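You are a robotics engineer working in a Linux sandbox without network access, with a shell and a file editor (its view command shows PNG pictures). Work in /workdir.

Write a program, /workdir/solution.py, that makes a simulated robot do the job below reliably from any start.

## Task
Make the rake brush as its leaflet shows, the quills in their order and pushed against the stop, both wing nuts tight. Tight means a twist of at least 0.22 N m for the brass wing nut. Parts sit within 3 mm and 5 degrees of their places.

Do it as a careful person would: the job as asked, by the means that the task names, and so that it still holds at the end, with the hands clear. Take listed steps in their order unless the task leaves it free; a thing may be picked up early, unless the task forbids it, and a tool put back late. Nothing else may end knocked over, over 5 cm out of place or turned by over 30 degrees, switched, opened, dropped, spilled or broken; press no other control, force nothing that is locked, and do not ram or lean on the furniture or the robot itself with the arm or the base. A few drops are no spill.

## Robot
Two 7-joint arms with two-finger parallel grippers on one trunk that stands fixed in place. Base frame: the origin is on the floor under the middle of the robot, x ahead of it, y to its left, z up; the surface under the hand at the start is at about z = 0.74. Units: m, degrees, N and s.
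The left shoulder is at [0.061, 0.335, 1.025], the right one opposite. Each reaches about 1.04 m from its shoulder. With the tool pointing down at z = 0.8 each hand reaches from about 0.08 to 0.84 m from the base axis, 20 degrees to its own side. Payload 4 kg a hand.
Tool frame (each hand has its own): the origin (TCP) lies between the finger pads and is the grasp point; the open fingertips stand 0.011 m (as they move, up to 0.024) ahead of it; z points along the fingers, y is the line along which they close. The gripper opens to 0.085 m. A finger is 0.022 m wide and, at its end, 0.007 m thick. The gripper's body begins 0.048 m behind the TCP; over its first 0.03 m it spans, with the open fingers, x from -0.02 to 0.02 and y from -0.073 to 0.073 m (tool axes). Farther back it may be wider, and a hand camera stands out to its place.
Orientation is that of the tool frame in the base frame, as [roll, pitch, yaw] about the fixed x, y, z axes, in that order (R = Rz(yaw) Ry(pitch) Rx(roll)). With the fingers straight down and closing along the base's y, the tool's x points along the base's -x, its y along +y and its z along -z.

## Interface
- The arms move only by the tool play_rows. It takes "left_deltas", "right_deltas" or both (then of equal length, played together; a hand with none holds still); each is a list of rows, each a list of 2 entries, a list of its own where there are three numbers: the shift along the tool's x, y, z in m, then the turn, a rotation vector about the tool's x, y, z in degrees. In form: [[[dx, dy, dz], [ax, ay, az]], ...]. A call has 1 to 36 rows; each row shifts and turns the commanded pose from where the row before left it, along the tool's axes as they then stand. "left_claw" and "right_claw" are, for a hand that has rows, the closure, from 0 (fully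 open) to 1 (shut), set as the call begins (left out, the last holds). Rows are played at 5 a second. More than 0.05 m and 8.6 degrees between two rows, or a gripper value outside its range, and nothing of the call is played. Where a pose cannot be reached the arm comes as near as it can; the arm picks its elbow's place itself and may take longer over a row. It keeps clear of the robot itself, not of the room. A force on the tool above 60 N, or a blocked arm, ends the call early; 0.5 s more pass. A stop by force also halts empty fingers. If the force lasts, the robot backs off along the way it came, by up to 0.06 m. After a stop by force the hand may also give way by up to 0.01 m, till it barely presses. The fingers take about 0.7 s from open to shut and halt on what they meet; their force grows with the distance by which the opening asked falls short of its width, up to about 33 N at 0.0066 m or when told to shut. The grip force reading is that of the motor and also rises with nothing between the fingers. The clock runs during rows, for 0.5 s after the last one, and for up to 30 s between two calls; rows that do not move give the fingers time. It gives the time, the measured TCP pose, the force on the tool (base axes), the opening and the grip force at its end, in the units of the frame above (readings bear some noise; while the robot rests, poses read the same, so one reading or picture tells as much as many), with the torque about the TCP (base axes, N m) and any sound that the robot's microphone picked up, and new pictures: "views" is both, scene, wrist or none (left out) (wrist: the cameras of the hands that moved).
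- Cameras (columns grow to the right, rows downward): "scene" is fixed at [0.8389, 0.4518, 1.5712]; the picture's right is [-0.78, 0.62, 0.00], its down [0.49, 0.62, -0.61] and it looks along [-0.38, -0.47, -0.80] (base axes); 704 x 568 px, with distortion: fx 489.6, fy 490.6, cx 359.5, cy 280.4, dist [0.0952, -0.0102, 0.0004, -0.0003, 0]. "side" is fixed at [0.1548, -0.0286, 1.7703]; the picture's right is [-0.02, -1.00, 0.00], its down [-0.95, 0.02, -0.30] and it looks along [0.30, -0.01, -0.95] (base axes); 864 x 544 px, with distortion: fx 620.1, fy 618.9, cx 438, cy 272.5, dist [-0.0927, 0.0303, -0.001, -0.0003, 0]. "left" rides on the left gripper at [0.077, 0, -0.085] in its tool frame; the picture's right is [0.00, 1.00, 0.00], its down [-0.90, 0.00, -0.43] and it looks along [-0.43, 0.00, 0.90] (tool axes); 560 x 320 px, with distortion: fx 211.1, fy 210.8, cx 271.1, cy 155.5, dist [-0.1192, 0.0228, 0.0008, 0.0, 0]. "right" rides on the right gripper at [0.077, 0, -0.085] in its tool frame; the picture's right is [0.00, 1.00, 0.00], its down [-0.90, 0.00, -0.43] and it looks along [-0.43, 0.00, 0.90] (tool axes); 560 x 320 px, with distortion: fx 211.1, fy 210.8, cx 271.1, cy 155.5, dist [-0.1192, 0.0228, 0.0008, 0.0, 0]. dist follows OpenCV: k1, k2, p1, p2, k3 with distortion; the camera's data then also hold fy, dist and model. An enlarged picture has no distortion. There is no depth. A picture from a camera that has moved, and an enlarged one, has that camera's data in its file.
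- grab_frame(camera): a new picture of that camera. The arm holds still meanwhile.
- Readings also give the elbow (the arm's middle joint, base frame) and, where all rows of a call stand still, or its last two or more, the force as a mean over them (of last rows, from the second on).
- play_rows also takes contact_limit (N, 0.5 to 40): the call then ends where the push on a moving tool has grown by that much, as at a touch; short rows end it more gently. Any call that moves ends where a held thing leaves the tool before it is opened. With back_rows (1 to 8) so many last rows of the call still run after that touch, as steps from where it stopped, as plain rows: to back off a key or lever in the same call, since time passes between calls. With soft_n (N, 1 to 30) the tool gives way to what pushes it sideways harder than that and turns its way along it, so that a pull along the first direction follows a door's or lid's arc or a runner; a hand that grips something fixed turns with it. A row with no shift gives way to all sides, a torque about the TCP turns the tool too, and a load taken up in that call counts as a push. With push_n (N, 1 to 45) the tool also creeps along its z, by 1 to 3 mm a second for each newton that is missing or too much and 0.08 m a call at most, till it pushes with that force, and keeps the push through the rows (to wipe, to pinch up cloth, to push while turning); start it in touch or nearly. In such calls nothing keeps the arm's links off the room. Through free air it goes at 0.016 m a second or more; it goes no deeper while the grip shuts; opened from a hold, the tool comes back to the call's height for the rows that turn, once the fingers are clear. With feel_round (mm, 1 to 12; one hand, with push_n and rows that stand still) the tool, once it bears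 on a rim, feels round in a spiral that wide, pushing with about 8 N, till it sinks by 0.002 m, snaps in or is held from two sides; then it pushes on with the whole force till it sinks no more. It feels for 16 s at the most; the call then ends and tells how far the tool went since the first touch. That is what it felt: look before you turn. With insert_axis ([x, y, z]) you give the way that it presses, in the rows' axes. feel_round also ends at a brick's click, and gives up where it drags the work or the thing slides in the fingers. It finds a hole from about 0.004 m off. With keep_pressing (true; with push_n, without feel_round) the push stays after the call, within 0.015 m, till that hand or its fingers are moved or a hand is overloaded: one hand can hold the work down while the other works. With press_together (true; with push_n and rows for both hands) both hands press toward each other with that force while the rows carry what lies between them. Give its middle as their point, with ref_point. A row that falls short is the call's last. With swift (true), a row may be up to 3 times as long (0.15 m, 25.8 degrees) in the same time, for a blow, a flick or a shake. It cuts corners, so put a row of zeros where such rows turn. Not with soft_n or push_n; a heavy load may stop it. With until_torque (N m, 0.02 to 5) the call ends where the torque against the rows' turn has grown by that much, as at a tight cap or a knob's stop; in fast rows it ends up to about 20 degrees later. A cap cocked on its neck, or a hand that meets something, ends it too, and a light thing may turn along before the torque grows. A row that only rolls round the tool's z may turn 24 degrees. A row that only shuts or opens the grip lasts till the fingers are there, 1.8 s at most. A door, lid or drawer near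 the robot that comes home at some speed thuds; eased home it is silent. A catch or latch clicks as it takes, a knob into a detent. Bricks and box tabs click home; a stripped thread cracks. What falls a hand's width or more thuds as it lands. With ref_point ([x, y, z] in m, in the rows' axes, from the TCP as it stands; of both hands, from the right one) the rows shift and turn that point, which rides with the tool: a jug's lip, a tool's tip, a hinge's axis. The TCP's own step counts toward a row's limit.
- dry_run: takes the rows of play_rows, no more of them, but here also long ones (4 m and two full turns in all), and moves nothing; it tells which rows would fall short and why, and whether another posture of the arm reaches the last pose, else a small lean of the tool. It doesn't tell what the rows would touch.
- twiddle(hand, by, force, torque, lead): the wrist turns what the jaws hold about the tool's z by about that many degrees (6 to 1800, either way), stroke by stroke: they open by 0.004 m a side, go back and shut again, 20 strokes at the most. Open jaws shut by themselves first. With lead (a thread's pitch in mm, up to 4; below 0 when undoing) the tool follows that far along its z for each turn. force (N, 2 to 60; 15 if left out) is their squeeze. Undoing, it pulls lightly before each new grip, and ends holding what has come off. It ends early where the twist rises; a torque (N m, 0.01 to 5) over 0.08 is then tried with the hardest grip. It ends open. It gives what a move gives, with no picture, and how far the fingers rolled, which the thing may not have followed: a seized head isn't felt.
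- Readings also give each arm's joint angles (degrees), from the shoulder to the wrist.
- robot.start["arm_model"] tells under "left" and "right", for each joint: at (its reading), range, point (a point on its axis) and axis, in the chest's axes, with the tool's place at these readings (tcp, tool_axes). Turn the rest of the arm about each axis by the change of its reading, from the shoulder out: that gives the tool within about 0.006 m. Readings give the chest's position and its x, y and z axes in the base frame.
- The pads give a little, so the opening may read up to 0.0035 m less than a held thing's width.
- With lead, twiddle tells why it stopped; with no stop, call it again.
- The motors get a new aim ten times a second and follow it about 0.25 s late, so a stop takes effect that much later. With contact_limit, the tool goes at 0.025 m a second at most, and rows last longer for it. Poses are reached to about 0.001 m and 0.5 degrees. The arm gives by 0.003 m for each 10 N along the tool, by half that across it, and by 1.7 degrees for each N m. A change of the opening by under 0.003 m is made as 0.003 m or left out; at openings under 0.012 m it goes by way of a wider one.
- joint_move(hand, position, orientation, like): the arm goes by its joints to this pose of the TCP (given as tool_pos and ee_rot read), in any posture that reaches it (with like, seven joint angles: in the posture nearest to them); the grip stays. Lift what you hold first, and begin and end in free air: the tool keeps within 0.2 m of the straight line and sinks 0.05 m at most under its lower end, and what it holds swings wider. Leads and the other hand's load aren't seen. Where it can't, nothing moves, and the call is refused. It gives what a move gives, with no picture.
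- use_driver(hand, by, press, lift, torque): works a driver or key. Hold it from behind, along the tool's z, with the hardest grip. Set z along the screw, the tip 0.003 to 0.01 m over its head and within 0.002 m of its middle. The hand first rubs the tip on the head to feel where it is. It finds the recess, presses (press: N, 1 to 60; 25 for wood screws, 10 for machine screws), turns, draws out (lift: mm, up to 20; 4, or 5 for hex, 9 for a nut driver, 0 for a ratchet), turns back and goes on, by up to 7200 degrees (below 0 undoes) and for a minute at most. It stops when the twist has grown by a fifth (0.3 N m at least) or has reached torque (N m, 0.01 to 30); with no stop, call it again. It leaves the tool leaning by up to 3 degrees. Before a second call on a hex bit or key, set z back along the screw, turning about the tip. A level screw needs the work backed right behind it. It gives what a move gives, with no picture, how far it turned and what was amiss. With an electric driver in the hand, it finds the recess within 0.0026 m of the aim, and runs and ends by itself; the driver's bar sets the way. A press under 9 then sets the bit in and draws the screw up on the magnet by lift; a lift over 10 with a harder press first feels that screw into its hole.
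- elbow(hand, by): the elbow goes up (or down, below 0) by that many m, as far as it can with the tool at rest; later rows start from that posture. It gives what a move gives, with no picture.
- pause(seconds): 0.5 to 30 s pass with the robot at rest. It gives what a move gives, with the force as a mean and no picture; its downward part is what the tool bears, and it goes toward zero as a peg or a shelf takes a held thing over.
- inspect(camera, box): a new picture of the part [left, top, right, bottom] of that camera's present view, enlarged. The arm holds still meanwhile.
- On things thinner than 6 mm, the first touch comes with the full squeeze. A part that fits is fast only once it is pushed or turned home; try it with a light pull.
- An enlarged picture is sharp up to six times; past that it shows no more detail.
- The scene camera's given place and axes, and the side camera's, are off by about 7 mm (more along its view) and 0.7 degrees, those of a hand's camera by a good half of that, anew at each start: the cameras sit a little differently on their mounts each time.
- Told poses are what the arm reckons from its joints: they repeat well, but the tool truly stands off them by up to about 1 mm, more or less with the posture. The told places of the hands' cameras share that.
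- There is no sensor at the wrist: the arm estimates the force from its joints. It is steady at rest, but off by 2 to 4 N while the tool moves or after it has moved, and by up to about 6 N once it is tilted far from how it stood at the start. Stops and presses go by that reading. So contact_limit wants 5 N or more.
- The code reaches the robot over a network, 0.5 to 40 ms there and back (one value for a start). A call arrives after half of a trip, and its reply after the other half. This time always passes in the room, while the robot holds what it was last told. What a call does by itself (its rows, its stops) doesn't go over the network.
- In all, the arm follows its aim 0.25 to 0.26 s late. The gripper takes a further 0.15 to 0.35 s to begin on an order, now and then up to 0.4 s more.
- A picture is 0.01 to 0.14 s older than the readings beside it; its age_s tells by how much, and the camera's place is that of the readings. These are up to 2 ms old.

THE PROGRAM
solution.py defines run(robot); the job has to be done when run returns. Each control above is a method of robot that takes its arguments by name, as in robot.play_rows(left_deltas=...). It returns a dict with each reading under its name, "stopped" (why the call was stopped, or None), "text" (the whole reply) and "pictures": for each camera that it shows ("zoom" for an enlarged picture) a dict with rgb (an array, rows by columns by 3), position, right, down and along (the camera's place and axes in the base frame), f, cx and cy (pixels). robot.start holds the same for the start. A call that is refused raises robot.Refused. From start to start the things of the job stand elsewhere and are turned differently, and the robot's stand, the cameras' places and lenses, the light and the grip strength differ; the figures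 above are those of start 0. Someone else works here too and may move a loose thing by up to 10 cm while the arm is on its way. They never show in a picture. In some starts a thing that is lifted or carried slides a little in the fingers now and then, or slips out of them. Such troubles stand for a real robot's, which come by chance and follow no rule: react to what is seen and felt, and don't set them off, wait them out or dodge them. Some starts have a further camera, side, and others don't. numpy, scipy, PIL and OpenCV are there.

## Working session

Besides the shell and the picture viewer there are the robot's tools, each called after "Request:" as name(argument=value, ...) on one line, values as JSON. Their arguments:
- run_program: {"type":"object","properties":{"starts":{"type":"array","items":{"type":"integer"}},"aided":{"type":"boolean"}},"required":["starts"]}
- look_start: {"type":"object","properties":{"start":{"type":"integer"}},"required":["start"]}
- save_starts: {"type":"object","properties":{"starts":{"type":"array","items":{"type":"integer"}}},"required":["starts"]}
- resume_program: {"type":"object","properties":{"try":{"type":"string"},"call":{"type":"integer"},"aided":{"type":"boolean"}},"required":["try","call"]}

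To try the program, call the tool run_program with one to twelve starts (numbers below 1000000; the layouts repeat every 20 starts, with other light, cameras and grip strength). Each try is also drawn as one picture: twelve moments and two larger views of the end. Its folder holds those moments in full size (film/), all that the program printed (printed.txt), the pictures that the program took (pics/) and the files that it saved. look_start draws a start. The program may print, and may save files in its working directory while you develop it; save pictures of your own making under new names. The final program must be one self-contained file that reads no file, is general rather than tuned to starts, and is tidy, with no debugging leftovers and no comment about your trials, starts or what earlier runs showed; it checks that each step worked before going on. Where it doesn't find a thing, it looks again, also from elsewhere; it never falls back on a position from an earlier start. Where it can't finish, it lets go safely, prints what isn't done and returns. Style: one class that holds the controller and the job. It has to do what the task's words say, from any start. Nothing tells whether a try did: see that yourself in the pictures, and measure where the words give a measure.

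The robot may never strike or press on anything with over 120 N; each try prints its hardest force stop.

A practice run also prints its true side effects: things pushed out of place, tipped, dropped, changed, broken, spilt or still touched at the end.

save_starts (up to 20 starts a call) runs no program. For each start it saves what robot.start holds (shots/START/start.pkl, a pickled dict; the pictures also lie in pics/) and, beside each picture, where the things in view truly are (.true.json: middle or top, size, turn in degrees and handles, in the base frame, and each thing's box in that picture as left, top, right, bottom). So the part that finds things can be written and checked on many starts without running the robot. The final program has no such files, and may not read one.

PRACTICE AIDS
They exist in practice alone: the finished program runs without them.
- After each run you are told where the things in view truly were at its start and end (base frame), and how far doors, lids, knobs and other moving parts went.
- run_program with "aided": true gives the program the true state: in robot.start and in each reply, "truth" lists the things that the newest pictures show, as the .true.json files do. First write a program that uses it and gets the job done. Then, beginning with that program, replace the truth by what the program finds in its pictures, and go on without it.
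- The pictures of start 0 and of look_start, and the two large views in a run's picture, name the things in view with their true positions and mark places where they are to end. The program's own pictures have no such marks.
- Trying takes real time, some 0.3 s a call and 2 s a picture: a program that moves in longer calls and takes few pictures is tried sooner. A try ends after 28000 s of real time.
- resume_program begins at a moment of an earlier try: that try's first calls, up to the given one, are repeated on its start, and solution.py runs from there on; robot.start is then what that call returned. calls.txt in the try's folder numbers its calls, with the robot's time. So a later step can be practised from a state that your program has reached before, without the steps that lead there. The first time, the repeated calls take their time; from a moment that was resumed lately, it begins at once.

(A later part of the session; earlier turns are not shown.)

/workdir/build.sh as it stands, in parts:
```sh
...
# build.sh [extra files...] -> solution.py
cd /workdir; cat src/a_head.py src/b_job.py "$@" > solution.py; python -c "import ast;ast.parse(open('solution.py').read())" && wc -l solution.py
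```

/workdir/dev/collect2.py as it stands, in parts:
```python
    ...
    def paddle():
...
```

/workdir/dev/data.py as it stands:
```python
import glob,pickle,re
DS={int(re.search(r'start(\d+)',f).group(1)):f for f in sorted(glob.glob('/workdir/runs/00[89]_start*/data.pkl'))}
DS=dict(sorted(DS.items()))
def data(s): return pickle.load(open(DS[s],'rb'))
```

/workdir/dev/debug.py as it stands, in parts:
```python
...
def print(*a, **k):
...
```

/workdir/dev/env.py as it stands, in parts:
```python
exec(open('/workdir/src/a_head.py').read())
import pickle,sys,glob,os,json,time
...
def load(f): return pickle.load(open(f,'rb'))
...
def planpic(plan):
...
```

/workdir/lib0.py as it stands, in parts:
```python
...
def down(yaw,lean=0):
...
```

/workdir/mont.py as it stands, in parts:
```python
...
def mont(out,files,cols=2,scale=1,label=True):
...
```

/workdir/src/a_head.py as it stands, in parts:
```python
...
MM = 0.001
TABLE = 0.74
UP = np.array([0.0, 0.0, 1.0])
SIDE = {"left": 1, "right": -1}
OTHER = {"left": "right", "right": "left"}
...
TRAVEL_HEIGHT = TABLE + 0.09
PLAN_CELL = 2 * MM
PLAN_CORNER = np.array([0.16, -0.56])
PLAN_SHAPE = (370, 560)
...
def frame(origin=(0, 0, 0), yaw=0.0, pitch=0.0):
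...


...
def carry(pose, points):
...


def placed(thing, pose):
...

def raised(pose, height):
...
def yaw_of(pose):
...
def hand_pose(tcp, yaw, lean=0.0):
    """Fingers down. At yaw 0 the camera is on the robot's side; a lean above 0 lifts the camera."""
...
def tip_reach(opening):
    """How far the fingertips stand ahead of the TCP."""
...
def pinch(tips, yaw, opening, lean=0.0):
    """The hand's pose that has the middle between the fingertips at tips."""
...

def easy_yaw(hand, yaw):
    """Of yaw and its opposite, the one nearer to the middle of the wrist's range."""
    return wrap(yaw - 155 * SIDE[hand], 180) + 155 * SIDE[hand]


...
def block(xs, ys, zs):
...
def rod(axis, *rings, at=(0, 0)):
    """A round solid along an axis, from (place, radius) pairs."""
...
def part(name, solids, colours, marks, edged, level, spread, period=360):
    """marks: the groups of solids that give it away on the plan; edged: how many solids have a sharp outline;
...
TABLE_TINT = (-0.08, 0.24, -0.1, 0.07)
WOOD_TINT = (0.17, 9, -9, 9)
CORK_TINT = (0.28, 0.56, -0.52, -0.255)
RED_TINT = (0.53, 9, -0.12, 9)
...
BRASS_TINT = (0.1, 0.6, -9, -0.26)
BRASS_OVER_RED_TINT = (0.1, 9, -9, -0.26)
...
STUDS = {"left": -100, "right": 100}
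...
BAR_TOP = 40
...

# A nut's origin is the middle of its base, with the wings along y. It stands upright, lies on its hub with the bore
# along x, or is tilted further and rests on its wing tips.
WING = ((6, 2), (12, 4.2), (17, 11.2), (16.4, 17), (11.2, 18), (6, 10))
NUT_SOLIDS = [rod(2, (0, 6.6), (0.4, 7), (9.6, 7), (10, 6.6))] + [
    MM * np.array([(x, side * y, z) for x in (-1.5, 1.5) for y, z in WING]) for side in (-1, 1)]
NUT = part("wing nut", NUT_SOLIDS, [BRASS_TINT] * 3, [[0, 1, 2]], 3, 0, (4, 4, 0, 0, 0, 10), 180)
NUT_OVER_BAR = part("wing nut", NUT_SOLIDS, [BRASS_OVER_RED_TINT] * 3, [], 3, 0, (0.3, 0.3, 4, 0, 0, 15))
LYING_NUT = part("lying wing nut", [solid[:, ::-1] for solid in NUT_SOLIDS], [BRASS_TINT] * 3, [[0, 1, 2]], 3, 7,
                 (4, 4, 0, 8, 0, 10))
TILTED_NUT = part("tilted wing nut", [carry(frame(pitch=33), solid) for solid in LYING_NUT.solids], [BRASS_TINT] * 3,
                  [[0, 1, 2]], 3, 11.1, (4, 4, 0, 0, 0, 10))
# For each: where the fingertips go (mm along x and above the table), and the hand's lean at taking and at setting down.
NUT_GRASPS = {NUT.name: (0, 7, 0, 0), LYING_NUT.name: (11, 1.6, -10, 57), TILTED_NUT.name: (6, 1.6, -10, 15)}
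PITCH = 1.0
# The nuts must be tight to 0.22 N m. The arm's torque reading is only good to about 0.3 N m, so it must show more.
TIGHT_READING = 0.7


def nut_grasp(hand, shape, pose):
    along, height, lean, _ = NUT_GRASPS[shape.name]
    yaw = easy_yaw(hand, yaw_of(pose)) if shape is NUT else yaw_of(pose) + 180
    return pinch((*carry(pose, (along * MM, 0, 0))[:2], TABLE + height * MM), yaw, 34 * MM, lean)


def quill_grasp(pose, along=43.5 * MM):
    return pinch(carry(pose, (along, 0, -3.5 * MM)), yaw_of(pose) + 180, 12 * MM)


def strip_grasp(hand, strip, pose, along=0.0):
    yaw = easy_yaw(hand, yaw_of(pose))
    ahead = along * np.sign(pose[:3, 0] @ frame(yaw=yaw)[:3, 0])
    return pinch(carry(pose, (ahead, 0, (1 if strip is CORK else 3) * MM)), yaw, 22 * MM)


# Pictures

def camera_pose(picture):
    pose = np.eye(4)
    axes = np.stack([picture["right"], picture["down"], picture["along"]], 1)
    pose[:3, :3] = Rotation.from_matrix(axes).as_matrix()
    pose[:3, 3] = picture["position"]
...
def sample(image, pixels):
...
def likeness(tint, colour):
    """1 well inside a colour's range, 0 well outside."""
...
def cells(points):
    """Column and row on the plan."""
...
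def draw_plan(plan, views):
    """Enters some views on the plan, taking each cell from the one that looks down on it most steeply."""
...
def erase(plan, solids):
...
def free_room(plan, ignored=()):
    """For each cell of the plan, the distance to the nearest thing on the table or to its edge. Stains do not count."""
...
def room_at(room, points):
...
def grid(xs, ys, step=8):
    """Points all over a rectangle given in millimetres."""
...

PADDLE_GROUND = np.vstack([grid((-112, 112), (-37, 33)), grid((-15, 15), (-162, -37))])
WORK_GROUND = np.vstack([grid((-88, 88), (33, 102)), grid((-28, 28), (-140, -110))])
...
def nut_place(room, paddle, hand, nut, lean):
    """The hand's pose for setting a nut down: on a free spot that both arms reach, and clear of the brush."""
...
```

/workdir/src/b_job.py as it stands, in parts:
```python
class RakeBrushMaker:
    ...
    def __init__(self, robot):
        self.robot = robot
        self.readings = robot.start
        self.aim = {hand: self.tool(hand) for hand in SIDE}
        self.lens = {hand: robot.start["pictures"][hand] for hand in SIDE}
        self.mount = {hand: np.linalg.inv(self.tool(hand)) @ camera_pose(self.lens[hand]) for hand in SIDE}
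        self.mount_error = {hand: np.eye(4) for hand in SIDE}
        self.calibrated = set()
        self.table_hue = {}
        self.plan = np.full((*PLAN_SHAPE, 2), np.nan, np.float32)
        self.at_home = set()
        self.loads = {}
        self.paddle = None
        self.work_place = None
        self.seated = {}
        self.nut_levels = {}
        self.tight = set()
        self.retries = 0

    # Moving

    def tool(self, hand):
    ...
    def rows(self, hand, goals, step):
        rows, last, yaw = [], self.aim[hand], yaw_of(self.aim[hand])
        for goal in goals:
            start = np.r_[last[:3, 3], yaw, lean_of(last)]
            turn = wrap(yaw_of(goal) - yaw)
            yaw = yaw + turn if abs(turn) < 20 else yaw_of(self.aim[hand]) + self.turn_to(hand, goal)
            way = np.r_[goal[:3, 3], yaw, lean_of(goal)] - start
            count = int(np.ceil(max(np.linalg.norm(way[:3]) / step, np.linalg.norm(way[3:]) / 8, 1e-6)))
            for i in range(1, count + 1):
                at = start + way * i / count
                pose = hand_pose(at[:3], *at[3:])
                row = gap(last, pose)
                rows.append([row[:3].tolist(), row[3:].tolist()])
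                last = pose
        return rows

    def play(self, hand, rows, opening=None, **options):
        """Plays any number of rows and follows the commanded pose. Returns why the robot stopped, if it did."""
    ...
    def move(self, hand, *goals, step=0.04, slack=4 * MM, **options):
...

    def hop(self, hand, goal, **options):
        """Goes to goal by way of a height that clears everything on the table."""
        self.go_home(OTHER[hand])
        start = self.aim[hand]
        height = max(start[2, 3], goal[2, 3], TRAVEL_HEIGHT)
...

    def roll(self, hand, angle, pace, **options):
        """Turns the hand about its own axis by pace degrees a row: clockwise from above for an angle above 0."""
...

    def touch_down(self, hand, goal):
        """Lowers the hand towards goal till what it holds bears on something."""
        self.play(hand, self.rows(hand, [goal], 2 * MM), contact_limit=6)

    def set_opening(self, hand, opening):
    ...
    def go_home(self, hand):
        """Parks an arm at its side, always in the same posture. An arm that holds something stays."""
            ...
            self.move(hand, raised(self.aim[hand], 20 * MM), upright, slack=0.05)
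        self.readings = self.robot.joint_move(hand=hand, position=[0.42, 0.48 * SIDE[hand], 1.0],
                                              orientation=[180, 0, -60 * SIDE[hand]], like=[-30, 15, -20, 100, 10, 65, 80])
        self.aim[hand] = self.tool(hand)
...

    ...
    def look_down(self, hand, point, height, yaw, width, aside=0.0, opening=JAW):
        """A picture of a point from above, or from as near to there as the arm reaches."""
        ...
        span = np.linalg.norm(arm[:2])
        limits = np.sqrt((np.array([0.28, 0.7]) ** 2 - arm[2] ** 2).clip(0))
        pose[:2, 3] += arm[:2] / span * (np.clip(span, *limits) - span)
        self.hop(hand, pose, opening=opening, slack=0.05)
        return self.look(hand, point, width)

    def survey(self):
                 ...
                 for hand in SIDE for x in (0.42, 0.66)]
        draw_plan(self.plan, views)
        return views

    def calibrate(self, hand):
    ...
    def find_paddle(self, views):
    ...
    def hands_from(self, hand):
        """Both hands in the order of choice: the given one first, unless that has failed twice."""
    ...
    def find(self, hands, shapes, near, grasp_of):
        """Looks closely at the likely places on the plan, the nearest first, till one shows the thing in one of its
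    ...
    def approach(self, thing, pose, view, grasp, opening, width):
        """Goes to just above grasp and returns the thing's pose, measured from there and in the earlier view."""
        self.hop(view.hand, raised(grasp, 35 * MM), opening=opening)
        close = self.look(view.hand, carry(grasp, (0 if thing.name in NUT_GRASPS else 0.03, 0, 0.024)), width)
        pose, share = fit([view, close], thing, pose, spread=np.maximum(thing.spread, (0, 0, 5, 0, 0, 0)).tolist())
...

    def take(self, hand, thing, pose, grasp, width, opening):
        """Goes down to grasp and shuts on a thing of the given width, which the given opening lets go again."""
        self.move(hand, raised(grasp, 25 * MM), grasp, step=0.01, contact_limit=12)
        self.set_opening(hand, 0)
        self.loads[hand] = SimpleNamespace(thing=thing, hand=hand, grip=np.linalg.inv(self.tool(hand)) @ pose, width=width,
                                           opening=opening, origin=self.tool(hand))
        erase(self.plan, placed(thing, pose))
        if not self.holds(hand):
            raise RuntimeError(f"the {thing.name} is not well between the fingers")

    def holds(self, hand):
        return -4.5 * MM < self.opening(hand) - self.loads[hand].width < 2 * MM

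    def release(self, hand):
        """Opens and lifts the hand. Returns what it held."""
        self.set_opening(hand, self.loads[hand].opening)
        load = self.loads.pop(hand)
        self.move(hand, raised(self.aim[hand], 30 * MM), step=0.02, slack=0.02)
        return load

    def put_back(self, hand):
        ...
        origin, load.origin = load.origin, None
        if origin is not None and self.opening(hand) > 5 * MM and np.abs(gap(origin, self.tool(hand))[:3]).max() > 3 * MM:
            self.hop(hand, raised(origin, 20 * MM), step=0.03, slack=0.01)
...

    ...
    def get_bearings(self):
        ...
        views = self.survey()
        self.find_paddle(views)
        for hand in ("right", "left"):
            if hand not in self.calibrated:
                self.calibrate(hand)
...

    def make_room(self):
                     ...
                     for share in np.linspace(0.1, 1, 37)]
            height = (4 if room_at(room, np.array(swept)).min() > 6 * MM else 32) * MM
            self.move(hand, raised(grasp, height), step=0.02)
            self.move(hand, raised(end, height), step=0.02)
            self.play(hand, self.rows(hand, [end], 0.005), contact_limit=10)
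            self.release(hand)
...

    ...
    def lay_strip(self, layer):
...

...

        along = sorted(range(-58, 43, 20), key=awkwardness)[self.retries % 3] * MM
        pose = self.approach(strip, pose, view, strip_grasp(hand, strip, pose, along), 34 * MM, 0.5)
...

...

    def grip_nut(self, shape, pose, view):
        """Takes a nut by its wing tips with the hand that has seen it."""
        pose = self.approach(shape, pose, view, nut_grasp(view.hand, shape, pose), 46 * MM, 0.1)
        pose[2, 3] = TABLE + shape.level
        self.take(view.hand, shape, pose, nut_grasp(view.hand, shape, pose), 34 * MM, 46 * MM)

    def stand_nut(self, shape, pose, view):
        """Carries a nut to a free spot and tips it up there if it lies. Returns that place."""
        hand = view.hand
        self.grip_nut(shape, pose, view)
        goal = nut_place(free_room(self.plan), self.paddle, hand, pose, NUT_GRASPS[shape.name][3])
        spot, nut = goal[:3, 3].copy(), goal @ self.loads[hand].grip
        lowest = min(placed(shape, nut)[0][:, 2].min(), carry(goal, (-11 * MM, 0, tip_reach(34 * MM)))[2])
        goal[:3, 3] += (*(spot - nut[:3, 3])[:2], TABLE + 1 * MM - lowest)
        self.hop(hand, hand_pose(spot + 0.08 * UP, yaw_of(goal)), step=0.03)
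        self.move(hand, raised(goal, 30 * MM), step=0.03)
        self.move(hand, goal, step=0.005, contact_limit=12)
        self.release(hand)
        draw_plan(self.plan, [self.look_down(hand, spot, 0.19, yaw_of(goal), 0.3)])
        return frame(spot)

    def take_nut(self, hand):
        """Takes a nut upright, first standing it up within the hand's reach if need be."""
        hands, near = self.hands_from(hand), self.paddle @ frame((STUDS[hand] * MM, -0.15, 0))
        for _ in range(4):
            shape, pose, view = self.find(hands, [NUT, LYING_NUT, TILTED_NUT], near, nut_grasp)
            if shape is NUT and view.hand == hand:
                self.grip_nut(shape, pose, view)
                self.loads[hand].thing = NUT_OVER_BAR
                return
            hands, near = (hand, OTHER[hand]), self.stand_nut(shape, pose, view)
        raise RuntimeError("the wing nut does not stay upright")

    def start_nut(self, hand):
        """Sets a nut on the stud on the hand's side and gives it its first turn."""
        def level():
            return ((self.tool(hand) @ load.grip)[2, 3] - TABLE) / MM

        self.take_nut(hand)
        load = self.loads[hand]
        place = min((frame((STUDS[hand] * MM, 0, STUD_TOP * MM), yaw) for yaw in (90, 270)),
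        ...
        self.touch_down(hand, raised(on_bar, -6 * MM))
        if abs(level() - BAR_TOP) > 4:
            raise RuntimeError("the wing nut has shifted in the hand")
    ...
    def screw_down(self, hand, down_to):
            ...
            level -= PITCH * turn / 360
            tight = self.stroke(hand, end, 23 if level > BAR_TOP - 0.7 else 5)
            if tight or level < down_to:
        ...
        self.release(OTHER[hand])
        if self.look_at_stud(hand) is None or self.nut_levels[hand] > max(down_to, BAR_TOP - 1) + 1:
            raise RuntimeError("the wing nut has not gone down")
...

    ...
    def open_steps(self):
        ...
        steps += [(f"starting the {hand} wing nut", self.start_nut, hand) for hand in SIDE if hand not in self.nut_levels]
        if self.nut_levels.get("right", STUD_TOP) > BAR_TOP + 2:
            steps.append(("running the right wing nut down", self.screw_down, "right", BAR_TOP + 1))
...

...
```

View /workdir/v/m.png

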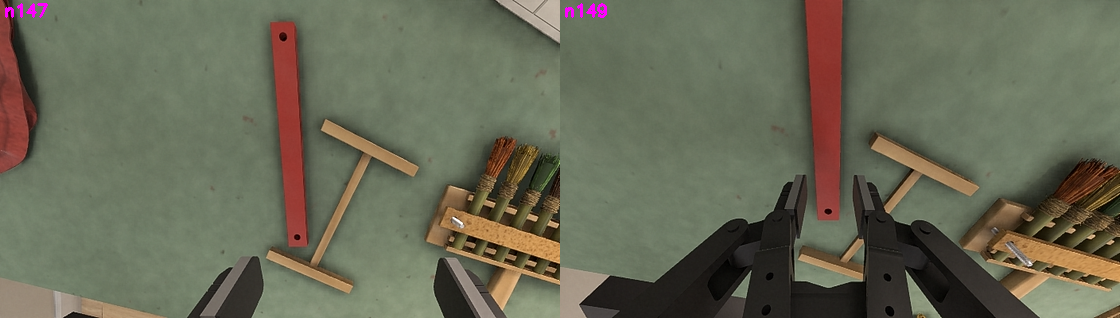

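```bash
cd /workdir && python - <<'P'
exec(open('/workdir/dev/env.py').read())
for n in (147,149):
    print([(t['centre'],t['yaw']) for t in load(f'runs/027_start3/view{n}.pkl')['truth'] if 'clamp' in t['name']])
ims=[]
PAPER=(0.13,0.36,0.02,0.3)
for d in sorted(glob.glob('runs/02[47]_*')):
    st=sorted(glob.glob(d+'/state*.pkl'),key=lambda f:int(re.search(r'state(\d+)',f).group(1)))
    s=load(st[1]); plan=s['plan']
    L=None
    for f in glob.glob(d+'/view*.pkl'):
        n=int(re.search(r'view(\d+)',f).group(1))
        if n<14:
            for t in load(f)['truth'] or []:
                if t['name']=='rake brush leaflet': L=t
    P_=frame((*L['centre'][:2],TABLE),L['yaw']+90)
    edge=carry(P_,grid((-94,-84),(-200,200),4)); t=sample(plan,cells(edge)[None])[0]
    corners=carry(P_,block((-96.5,),(-210,210),(0,)))
    print(d[5:],'front x %.3f %.3f'%tuple(corners[:,0]),'tint',np.nanpercentile(t,[10,50,90],axis=0).T.round(2).tolist(),'nan %.2f'%np.isnan(t[:,0]).mean())
    im=planpic(plan)
    for c in cells(corners): cv2.circle(im,(int(PLAN_SHAPE[1]-1-c[0]),int(PLAN_SHAPE[0]-1-c[1])),5,(0,0,255),2)
    cv2.imwrite(f'v/p{d[5:]}.png',im); ims.append(f'v/p{d[5:]}.png')
os.system('python mont.py v/m.png 3 0.65 '+' '.join(ims[::2][:9]))
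P
```

```text
[([0.52, 0.164, 0.746], 17.0)]
[([0.569, 0.184, 0.746], 18.0)]
024_start21 front x 0.724 0.630 tint [[0.11, 0.14, 0.32], [-0.4, 0.09, 0.12]] nan 0.00
024_start23 front x 0.639 0.712 tint [[0.13, 0.14, 0.16], [0.11, 0.12, 0.12]] nan 0.00
024_start26 front x 0.747 0.806 tint [[0.13, 0.14, 0.14], [0.12, 0.13, 0.13]] nan 0.00
024_start29 front x 0.838 0.853 tint [[0.15, 0.15, 0.15], [0.11, 0.11, 0.12]] nan 0.95
024_start30 front x 0.796 0.883 tint [[0.15, 0.16, 0.16], [0.1, 0.1, 0.11]] nan 0.51
024_start31 front x 0.752 0.716 tint [[0.15, 0.16, 0.17], [0.12, 0.13, 0.13]] nan 0.00
024_start35 front x 0.685 0.649 tint [[0.14, 0.15, 0.16], [0.11, 0.12, 0.13]] nan 0.00
024_start39 front x 0.668 0.734 tint [[0.13, 0.15, 0.16], [0.1, 0.12, 0.12]] nan 0.00
024_start4 front x 0.663 0.707 tint [[0.13, 0.15, 0.15], [0.05, 0.12, 0.12]] nan 0.00
024_start5 front x 0.796 0.702 tint [[0.14, 0.15, 0.15], [0.11, 0.11, 0.12]] nan 0.00
024_start7 front x 0.749 0.713 tint [[0.15, 0.15, 0.16], [0.12, 0.12, 0.13]] nan 0.00
024_start8 front x 0.704 0.645 tint [[0.13, 0.15, 0.15], [0.11, 0.13, 0.14]] nan 0.00
027_start1 front x 0.724 0.630 tint [[0.14, 0.15, 0.16], [0.11, 0.13, 0.13]] nan 0.00
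027_start12 front x 0.674 0.725 tint [[0.15, 0.16, 0.16], [0.11, 0.12, 0.13]] nan 0.00
027_start13 front x 0.651 0.651 tint [[0.15, 0.15, 0.16], [0.12, 0.13, 0.13]] nan 0.00
027_start14 front x 0.739 0.840 tint [[0.14, 0.15, 0.15], [0.1, 0.11, 0.12]] nan 0.01
027_start16 front x 0.727 0.836 tint [[0.15, 0.16, 0.16], [0.1, 0.11, 0.12]] nan 0.00
027_start17 front x 0.769 0.710 tint [[0.12, 0.12, 0.13], [0.11, 0.12, 0.13]] nan 0.00
027_start18 front x 0.630 0.601 tint [[0.1, 0.15, 0.16], [0.08, 0.12, 0.13]] nan 0.00
027_start24 front x 0.663 0.707 tint [[0.13, 0.15, 0.16], [0.11, 0.12, 0.12]] nan 0.00
027_start28 front x 0.704 0.645 tint [[0.14, 0.15, 0.16], [0.11, 0.12, 0.13]] nan 0.00
027_start3 front x 0.639 0.712 tint [[0.1, 0.14, 0.23], [0.06, 0.11, 0.12]] nan 0.00
027_start4 front x 0.663 0.707 tint [[0.14, 0.15, 0.15], [0.06, 0.12, 0.13]] nan 0.00
027_start8 front x 0.704 0.645 tint [[0.13, 0.15, 0.15], [0.12, 0.13, 0.13]] nan 0.00
```

View /workdir/v/m.png

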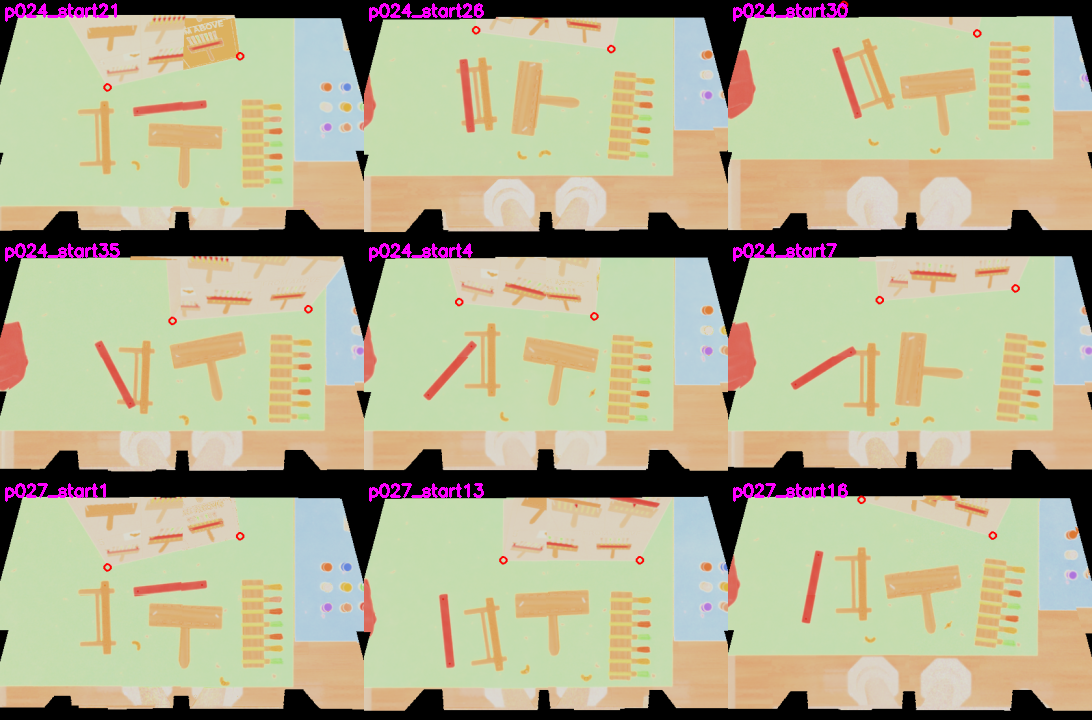

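```bash
cd /workdir && python - <<'P'
exec(open('/workdir/dev/env.py').read())
ims=[]
for run in ['024_start21','024_start35','027_start13','027_start18','024_start39','027_start3','027_start12','024_start4']:
    s=int(run.split('start')[1])%20
    st=load(f'shots/{s}/start.pkl')
    L=None
    for f in glob.glob(f'runs/{run}/view*.pkl'):
        if int(re.search(r'view(\d+)',f).group(1))<14:
            for t in load(f)['truth'] or []:
                if t['name']=='rake brush leaflet': L=t
    P_=frame((*L['centre'][:2],TABLE),L['yaw']+90)
    u,w=np.meshgrid(np.linspace(.21,-.21,540),np.linspace(.3,0,386))
    a=np.radians(28); pts=carry(P_,np.dstack([-.0965+w*np.sin(a),u,w*np.cos(a)]))
    print(run,list(st['pictures']))
    p=st['pictures'].get('side')
    if p is None: continue
    c=(pts-np.array(p['position']))@np.stack([p['right'],p['down'],p['along']],1)
    K=np.array([[p['f'],0,p['cx']],[0,p['f'],p['cy']],[0,0,1]])
    px=cv2.projectPoints(c.reshape(-1,3),np.zeros(3),np.zeros(3),K,np.array(p['dist']))[0].reshape(*u.shape,2).astype(np.float32)
    cv2.imwrite(f'v/l{s}.png',cv2.remap(p['rgb'][...,::-1],px[...,0],px[...,1],cv2.INTER_CUBIC)); ims.append(f'v/l{s}.png')
os.system('python mont.py v/m.png 2 1 '+' '.join(ims[:6]))
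P
```

```text
024_start21 ['scene', 'right', 'left', 'side']
024_start35 ['scene', 'right', 'left', 'side']
027_start13 ['scene', 'right', 'left', 'side']
027_start18 ['scene', 'right', 'left', 'side']
024_start39 ['scene', 'right', 'left', 'side']
027_start3 ['scene', 'right', 'left', 'side']
027_start12 ['scene', 'right', 'left', 'side']
024_start4 ['scene', 'right', 'left', 'side']
```

View /workdir/v/m.png

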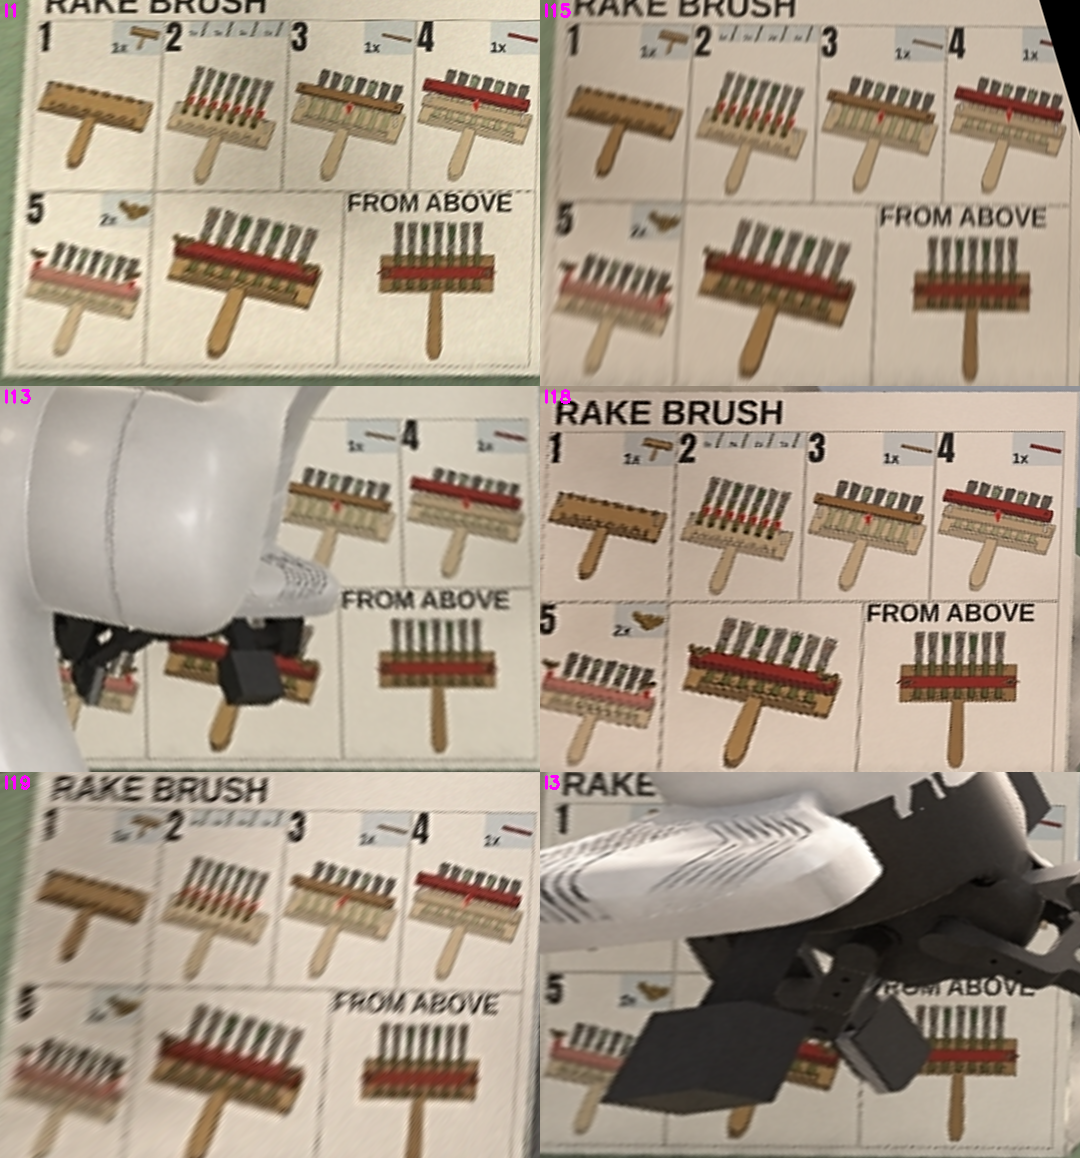

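```bash
cd /workdir && cp -r src src_027 && python - <<'P'
def sub(s,a,b,n=1):
    assert s.count(a)==n,(s.count(a),a)
    return s.replace(a,b)
h=open('src/a_head.py').read()
h=sub(h,'''WOOD_TINT = (0.17, 9, -9, 9)
''','''PAPER_TINT = (0.08, 0.21, 0.075, 0.18)
WOOD_TINT = (0.17, 9, -9, 9)
''')
i=h.index("# A nut's origin is the middle"); j=h.index("def quill_grasp")
h=h[:i]+'''# A nut's origin is the middle of its base, with the wings along y. It stands upright, lies on its hub with the bore
# along x, is tilted further and rests on its wing tips, or stands on its wings.
WING = ((6, 2), (12, 4.2), (17, 11.2), (16.4, 17), (11.2, 18), (6, 10))
NUT_SOLIDS = [rod(2, (0, 6.6), (0.4, 7), (9.6, 7), (10, 6.6))] + [
    MM * np.array([(x, side * y, z) for x in (-1.5, 1.5) for y, z in WING]) for side in (-1, 1)]
NUT_OVER_BAR = part("wing nut", NUT_SOLIDS, [BRASS_OVER_RED_TINT] * 3, [], 3, 0, (0.3, 0.3, 4, 0, 0, 15))
NUT_SPAN = 34 * MM
PITCH = 1.0
# The nuts must be tight to 0.22 N m. The arm's torque reading is only good to about 0.3 N m, so it must show more.
TIGHT_READING = 0.7


def loose_nut(name, pitch, level, x, height, leans, wing):
    """A nut on the table, with the holds to take it by. The first is on both wing tips, with the fingertips at x and
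    height (mm) and with the hand's leans at taking and at setting down. The others only get it out of a tight spot:
    off the middle, or across one wing, which is given as (y, thickness)."""
    nut = part(name, [carry(frame(pitch=pitch), solid) for solid in NUT_SOLIDS], [BRASS_TINT] * 3, [[0, 1, 2]], 3, level,
               (4, 4, 0, 8 * (pitch == 90), 0, 10), 360 if pitch % 180 else 180)
    ways = [(0, x, 0, NUT_SPAN, leans)]
    ways += [(90, x, side * wing[0], wing[1] * MM, (0, 0)) for side in (-1, 1)]
    ways += [(0, x + side * 7, 0, NUT_SPAN, (0, 0)) for side in (-1, 1)]
    nut.holds = [SimpleNamespace(turn=turn, point=(x * MM, y * MM, 0), height=height * MM, width=width, leans=leans,
                                 opening=width + 12 * MM) for turn, x, y, width, leans in ways]
    return nut


NUT = loose_nut("wing nut", 0, 0, 0, 7, (0, 0), (20, 4))
LOOSE_NUTS = [NUT, loose_nut("lying wing nut", 90, 7, 11, 1.6, (-10, 57), (7, 20)),
              loose_nut("tilted wing nut", 123, 11.1, 6, 1.6, (-10, 15), (7, 20)),
              loose_nut("upturned wing nut", 180, 18, 0, 1.6, (-10, 57), (20, 4))]


def nut_grasp(hand, nut, pose, hold=None):
    hold = hold or nut.holds[0]
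    yaw = yaw_of(pose) + 180 + hold.turn
    if nut.period == 180 or hold is not nut.holds[0]:
        yaw = easy_yaw(hand, yaw)
    return pinch((*carry(pose, hold.point)[:2], TABLE + hold.height), yaw, hold.width, hold.leans[0])


'''+h[j:]
h=sub(h,'''PADDLE_GROUND =''','''def crowding(room, grasp, opening):
    """How much of the ground under the open fingers is taken, or nearly so (0 to 1)."""
    half = opening / 2 / MM
    fingers = np.vstack([grid((-11, 11), (side * half, side * (half + 13)), 4) for side in (-1, 1)])
    return (1 - room_at(room, carry(grasp, fingers + tip_reach(opening) * UP)[None]) / (4 * MM)).clip(0).mean()


def leaflet_front(plan, paddle):
    """The x from which on the leaflet's stand, beyond the paddle, may be in the way."""
    paper = cv2.morphologyEx((likeness(plan, PAPER_TINT) > 0.5).astype(np.uint8), cv2.MORPH_OPEN, np.ones((5, 5)))
    xs = PLAN_CORNER[0] + PLAN_CELL * np.flatnonzero(paper.any(1))
    return xs[xs > paddle[0, 3]].min(initial=1.0)


PADDLE_GROUND =''')
open('src/a_head.py','w').write(h)

s=open('src/b_job.py').read()
s=sub(s,'''        self.paddle = None
        self.work_place = None
''','''        self.paddle = None
        self.work_place = None
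        self.leaflet_front = 1.0
''')
s=sub(s,'''        self.retries = 0

    # Moving''','''        self.retries = 0
        self.missed_grips = 0

    # Moving''')
s=sub(s,"np.linalg.norm(way[3:]) / 8, 1e-6)))","np.linalg.norm(way[3:]) / 8) - 1e-6))")
s=sub(s,'''        self.play(hand, self.rows(hand, [goal], 2 * MM), contact_limit=6)''','''        self.play(hand, self.rows(hand, [goal], 2 * MM), contact_limit=6)''')
i=s.index("    def hop("); j=s.index("    def roll(")
s=s[:i]+'''    def hop(self, hand, goal, height=TRAVEL_HEIGHT, **options):
        """Goes to goal over everything on the table, keeping the hand and its load short of the leaflet's stand."""
        self.go_home(OTHER[hand])
        limit = self.leaflet_front - (self.loads[hand].radius if hand in self.loads else 0.04)
        above = [raised(pose, max(0, height - pose[2, 3])) for pose in (self.aim[hand], goal)]
        drawn_back = [frame((min(0, limit - pose[0, 3]), 0, 0)) @ pose for pose in above]
        self.move(hand, above[0], *drawn_back, above[1], goal, **options)

'''+s[j:]
s=sub(s,'''position=[0.42, 0.48 * SIDE[hand], 1.0],
                                              orientation=[180, 0, -60 * SIDE[hand]], like=[-30, 15, -20, 100, 10, 65, 80])''','''position=[0.46, 0.48 * SIDE[hand], 0.96],
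                                              orientation=[180, 0, -60 * SIDE[hand]], like=[-30, 20, -15, 98, 5, 62, 80])''')
s=sub(s,'''        limits = np.sqrt((np.array([0.28, 0.7]) ** 2 - arm[2] ** 2).clip(0))
        pose[:2, 3] += arm[:2] / span * (np.clip(span, *limits) - span)
''','''        pose[:2, 3] += arm[:2] / span * (np.clip(span, *easy_spans(arm[2])) - span)
''')
s=sub(s,"(0 if thing.name in NUT_GRASPS else 0.03, 0, 0.024)","(0.12 * width, 0, 0.024)") if False else s
s=sub(s,"0 if thing.name in NUT_GRASPS else 0.03","0 if width < 0.2 else 0.03")
i=s.index("    def take("); j=s.index("    def release(")
s=s[:i]+'''    def take(self, hand, thing, pose, grasp, width, opening):
        """Goes down to grasp and shuts on a thing of the given width (None: any), which opening lets go again."""
        self.missed_grips += 1
        self.move(hand, raised(grasp, 25 * MM), grasp, step=0.01, contact_limit=12)
        self.set_opening(hand, 0)
        tool = self.tool(hand)
        radius = np.linalg.norm(np.vstack(placed(thing, pose))[:, :2] - tool[:2, 3], axis=1).max()
        self.loads[hand] = SimpleNamespace(thing=thing, hand=hand, grip=np.linalg.inv(tool) @ pose, origin=tool,
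                                           width=width, opening=opening, radius=max(radius, 0.04))
        erase(self.plan, placed(thing, pose))
        if not self.holds(hand):
            raise RuntimeError(f"the {thing.name} is not well between the fingers")
        self.missed_grips = 0

    def holds(self, hand):
        opening = self.opening(hand)
        return opening > 1 * MM and -4.5 * MM < opening - (self.loads[hand].width or opening) < 2 * MM

'''+s[j:]
s=sub(s,"self.opening(hand) > 5 * MM and np.abs","self.opening(hand) > 1 * MM and np.abs")
s=sub(s,'''        draw_plan(self.plan, views)
        if self.seated:''','''        draw_plan(self.plan, views)
        self.leaflet_front = leaflet_front(self.plan, self.paddle)
        if self.seated:''')
s=sub(s,'''        self.find_paddle(views)
        for hand in ("right", "left"):''','''        self.find_paddle(views)
        self.leaflet_front = leaflet_front(self.plan, self.paddle)
        for hand in ("right", "left"):''')
s=sub(s,'''        draw_plan(self.plan, views)
        self.leaflet_front = leaflet_front(self.plan, self.paddle)
''','''        draw_plan(self.plan, views)
''')
s=sub(s,'''            height = (4 if room_at(room, np.array(swept)).min() > 6 * MM else 32) * MM
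            self.move(hand, raised(grasp, height), step=0.02)
            self.move(hand, raised(end, height), step=0.02)
''','''            if room_at(room, np.array(swept)).min() > 6 * MM:
                self.move(hand, raised(grasp, 4 * MM), step=0.02)
                self.move(hand, raised(end, 4 * MM), step=0.02)
            else:
                self.move(hand, raised(grasp, 32 * MM), step=0.02)
                self.hop(hand, raised(end, 32 * MM), height=TABLE, step=0.02)
''')
s=sub(s,"key=awkwardness)[self.retries % 3] * MM","key=awkwardness)[self.missed_grips % 4] * MM")
i=s.index("    def grip_nut("); j=s.index("    def start_nut(")
s=s[:i]+'''    def grip_nut(self, shape, pose, view):
        """Takes a nut with the hand that has seen it, by the best hold for which the fingers have room. Returns that."""
        hand = view.hand
        pose = self.approach(shape, pose, view, nut_grasp(hand, shape, pose), shape.holds[0].opening, 0.1)
        pose[2, 3] = TABLE + shape.level
        room = free_room(self.plan, placed(shape, pose))
        costs = [crowding(room, nut_grasp(hand, shape, pose, hold), hold.opening) + 0.03 * (hold is not shape.holds[0])
                 for hold in shape.holds]
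        hold = shape.holds[np.argsort(costs, kind="stable")[self.missed_grips % len(costs)]]
        grasp = nut_grasp(hand, shape, pose, hold)
        if hold is not shape.holds[0]:
            self.hop(hand, raised(grasp, 35 * MM), opening=hold.opening)
        self.take(hand, shape, pose, grasp, NUT_SPAN if hold is NUT.holds[0] else None, hold.opening)
        return hold

    def stand_nut(self, hand, lean):
        """Carries the nut in a hand to a free spot and sets it down with that lean of the hand. Returns the spot."""
        load = self.loads[hand]
        goal = nut_place(free_room(self.plan), self.paddle, hand, load.origin, lean)
        spot, nut = goal[:3, 3].copy(), goal @ load.grip
        fingertip = carry(goal, (-11 * MM, 0, tip_reach(self.opening(hand))))
        lowest = np.vstack([*placed(load.thing, nut), fingertip])[:, 2].min()
        goal[:3, 3] += (*(spot - nut[:3, 3])[:2], TABLE + 1 * MM - lowest)
        self.hop(hand, hand_pose(spot + 0.08 * UP, yaw_of(goal)), step=0.03)
        self.move(hand, raised(goal, 30 * MM), step=0.03)
        self.play(hand, self.rows(hand, [goal], 0.005), contact_limit=10)
        self.release(hand)
        draw_plan(self.plan, [self.look_down(hand, spot, 0.19, yaw_of(goal), 0.3)])
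        return frame(spot)

    def take_nut(self, hand):
        """Takes a nut upright by its wing tips, first standing it up on a free spot in the hand's reach if need be."""
        hands, near = self.hands_from(hand), self.paddle @ frame((STUDS[hand] * MM, -0.15, 0))
        for _ in range(5):
            shape, pose, view = self.find(hands, LOOSE_NUTS, near, nut_grasp)
            hold = self.grip_nut(shape, pose, view)
            if hold is NUT.holds[0] and view.hand == hand:
                self.loads[hand].thing = NUT_OVER_BAR
                return
            hands, near = (hand, OTHER[hand]), self.stand_nut(view.hand, hold.leans[1])
        raise RuntimeError("the wing nut does not stay upright")

'''+s[j:]
s=sub(s,"if abs(level() - BAR_TOP) > 4:","if abs(level() - BAR_TOP) > 2.5:")
s=sub(s,"23 if level > BAR_TOP - 0.7 else 5","23 if level > BAR_TOP + 1 or down_to > BAR_TOP else 5")
s=sub(s,"self.nut_levels[hand] > max(down_to, BAR_TOP - 1) + 1:","self.nut_levels[hand] > NUT_DOWN:")
s=sub(s,'STUD_TOP) > BAR_TOP + 2:','STUD_TOP) > NUT_DOWN:')
open('src/b_job.py','w').write(s)
h=open('src/a_head.py').read()
h=sub(h,"PITCH = 1.0\n","PITCH = 1.0\nNUT_DOWN = BAR_TOP + 2.8\n")
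h=sub(h,'''def easy_yaw(''','''def easy_spans(rise):
    """The least and the most level distance from the shoulder for a wrist that is so much higher. Any nearer, and the
    elbow would fold up or tip over the shoulder."""
    folded, tipped, stretched = np.sqrt(np.clip([0.28 ** 2 - rise ** 2, 0.314 ** 2 - (rise - 0.416) ** 2,
                                                 0.7 ** 2 - rise ** 2], 0, None))
    return max(folded, tipped + 0.058), stretched


def easy_yaw(''')
open('src/a_head.py','w').write(h)
P
grep -n "touch.*miss" runs/02[47]_*/log.txt | awk '$7<-1 && $7>-12' | grep -B0 -E "miss [-0-9.]+ [-0-9.]+ -[4-9]" | awk '{print $7}' | sort -n | tr '\n' ' '
python - <<'P'
exec(open('/workdir/dev/env.py').read())
old={}; exec(open('/workdir/src_027/a_head.py').read(),old)
for a,b in ((old['LYING_NUT'],LOOSE_NUTS[1]),(old['TILTED_NUT'],LOOSE_NUTS[2])):
    print(np.vstack(a.solids).min(0),np.vstack(a.solids).max(0),np.vstack(b.solids).min(0),np.vstack(b.solids).max(0),a.spread,b.spread,a.period,b.period)
u=np.vstack(LOOSE_NUTS[3].solids); print(u.min(0),u.max(0))
out=[]
for d in sorted(glob.glob('runs/02[47]_*')):
    st=sorted(glob.glob(d+'/state*.pkl'),key=lambda f:int(re.search(r'state(\d+)',f).group(1)))
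    out.append((d[5:],['%.3f'%leaflet_front(s['plan'],s['paddle']) for s in (load(st[1]),load(st[-1]))]))
print(out)
P
```

```text
-9.5 -9.3 -6.0 -6.0 -5.8 -5.8 -5.7 -5.7 -5.7 -5.7 -5.7 -5.7 -5.6 -5.6 -5.6 -5.6 -5.6 -5.6 -5.5 -5.5 -5.5 -5.5 -5.5 -5.5 -5.5 -5.4 -5.4 -5.4 -5.4 -5.4 -5.4 -5.4 -5.4 -5.4 -5.3 -5.2 -5.1 -5.1 -5.1 -4.8 -4.8 -4.7 -4.6 -4.6 -4.5 -4.5 -4.3 -4.3 -4.3 -4.3 -4.3 -4.2 -4.2 -4.1 -4.0 -4.0 -4.0 -4.0                     [ 0.    -0.017 -0.007] [0.018 0.017 0.007] [-0.    -0.017 -0.007] [0.018 0.017 0.007] (4, 4, 0, 8, 0, 10) (4, 4, 0, 8, 0, 10) 360 360
[-0.0036 -0.017  -0.0111] [0.0159 0.017  0.0057] [-0.0036 -0.017  -0.0111] [0.0159 0.017  0.0057] (4, 4, 0, 0, 0, 10) (4, 4, 0, 0, 0, 10) 360 360
[-0.007 -0.017 -0.018] [0.007 0.017 0.   ]
[('024_start21', ['0.558', '0.562']), ('024_start23', ['0.642', '0.642']), ('024_start26', ['0.748', '0.746']), ('024_start29', ['0.712', '0.712']), ('024_start30', ['0.798', '0.796']), ('024_start31', ['0.718', '0.718']), ('024_start35', ['0.610', '0.612']), ('024_start39', ['0.670', '0.668']), ('024_start4', ['0.618', '0.618']), ('024_start5', ['0.608', '0.610']), ('024_start7', ['0.612', '0.612']), ('024_start8', ['0.584', '0.570']), ('027_start1', ['0.634', '0.634']), ('027_start12', ['0.608', '0.608']), ('027_start13', ['0.562', '0.560']), ('027_start14', ['0.664', '0.666']), ('027_start16', ['0.728', '0.672']), ('027_start17', ['0.712', '0.714']), ('027_start18', ['0.512', '0.514']), ('027_start24', ['0.614', '0.610']), ('027_start28', ['0.582', '0.564']), ('027_start3', ['0.658', '0.642']), ('027_start4', ['0.614', '0.616']), ('027_start8', ['0.648', '0.570'])]
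```

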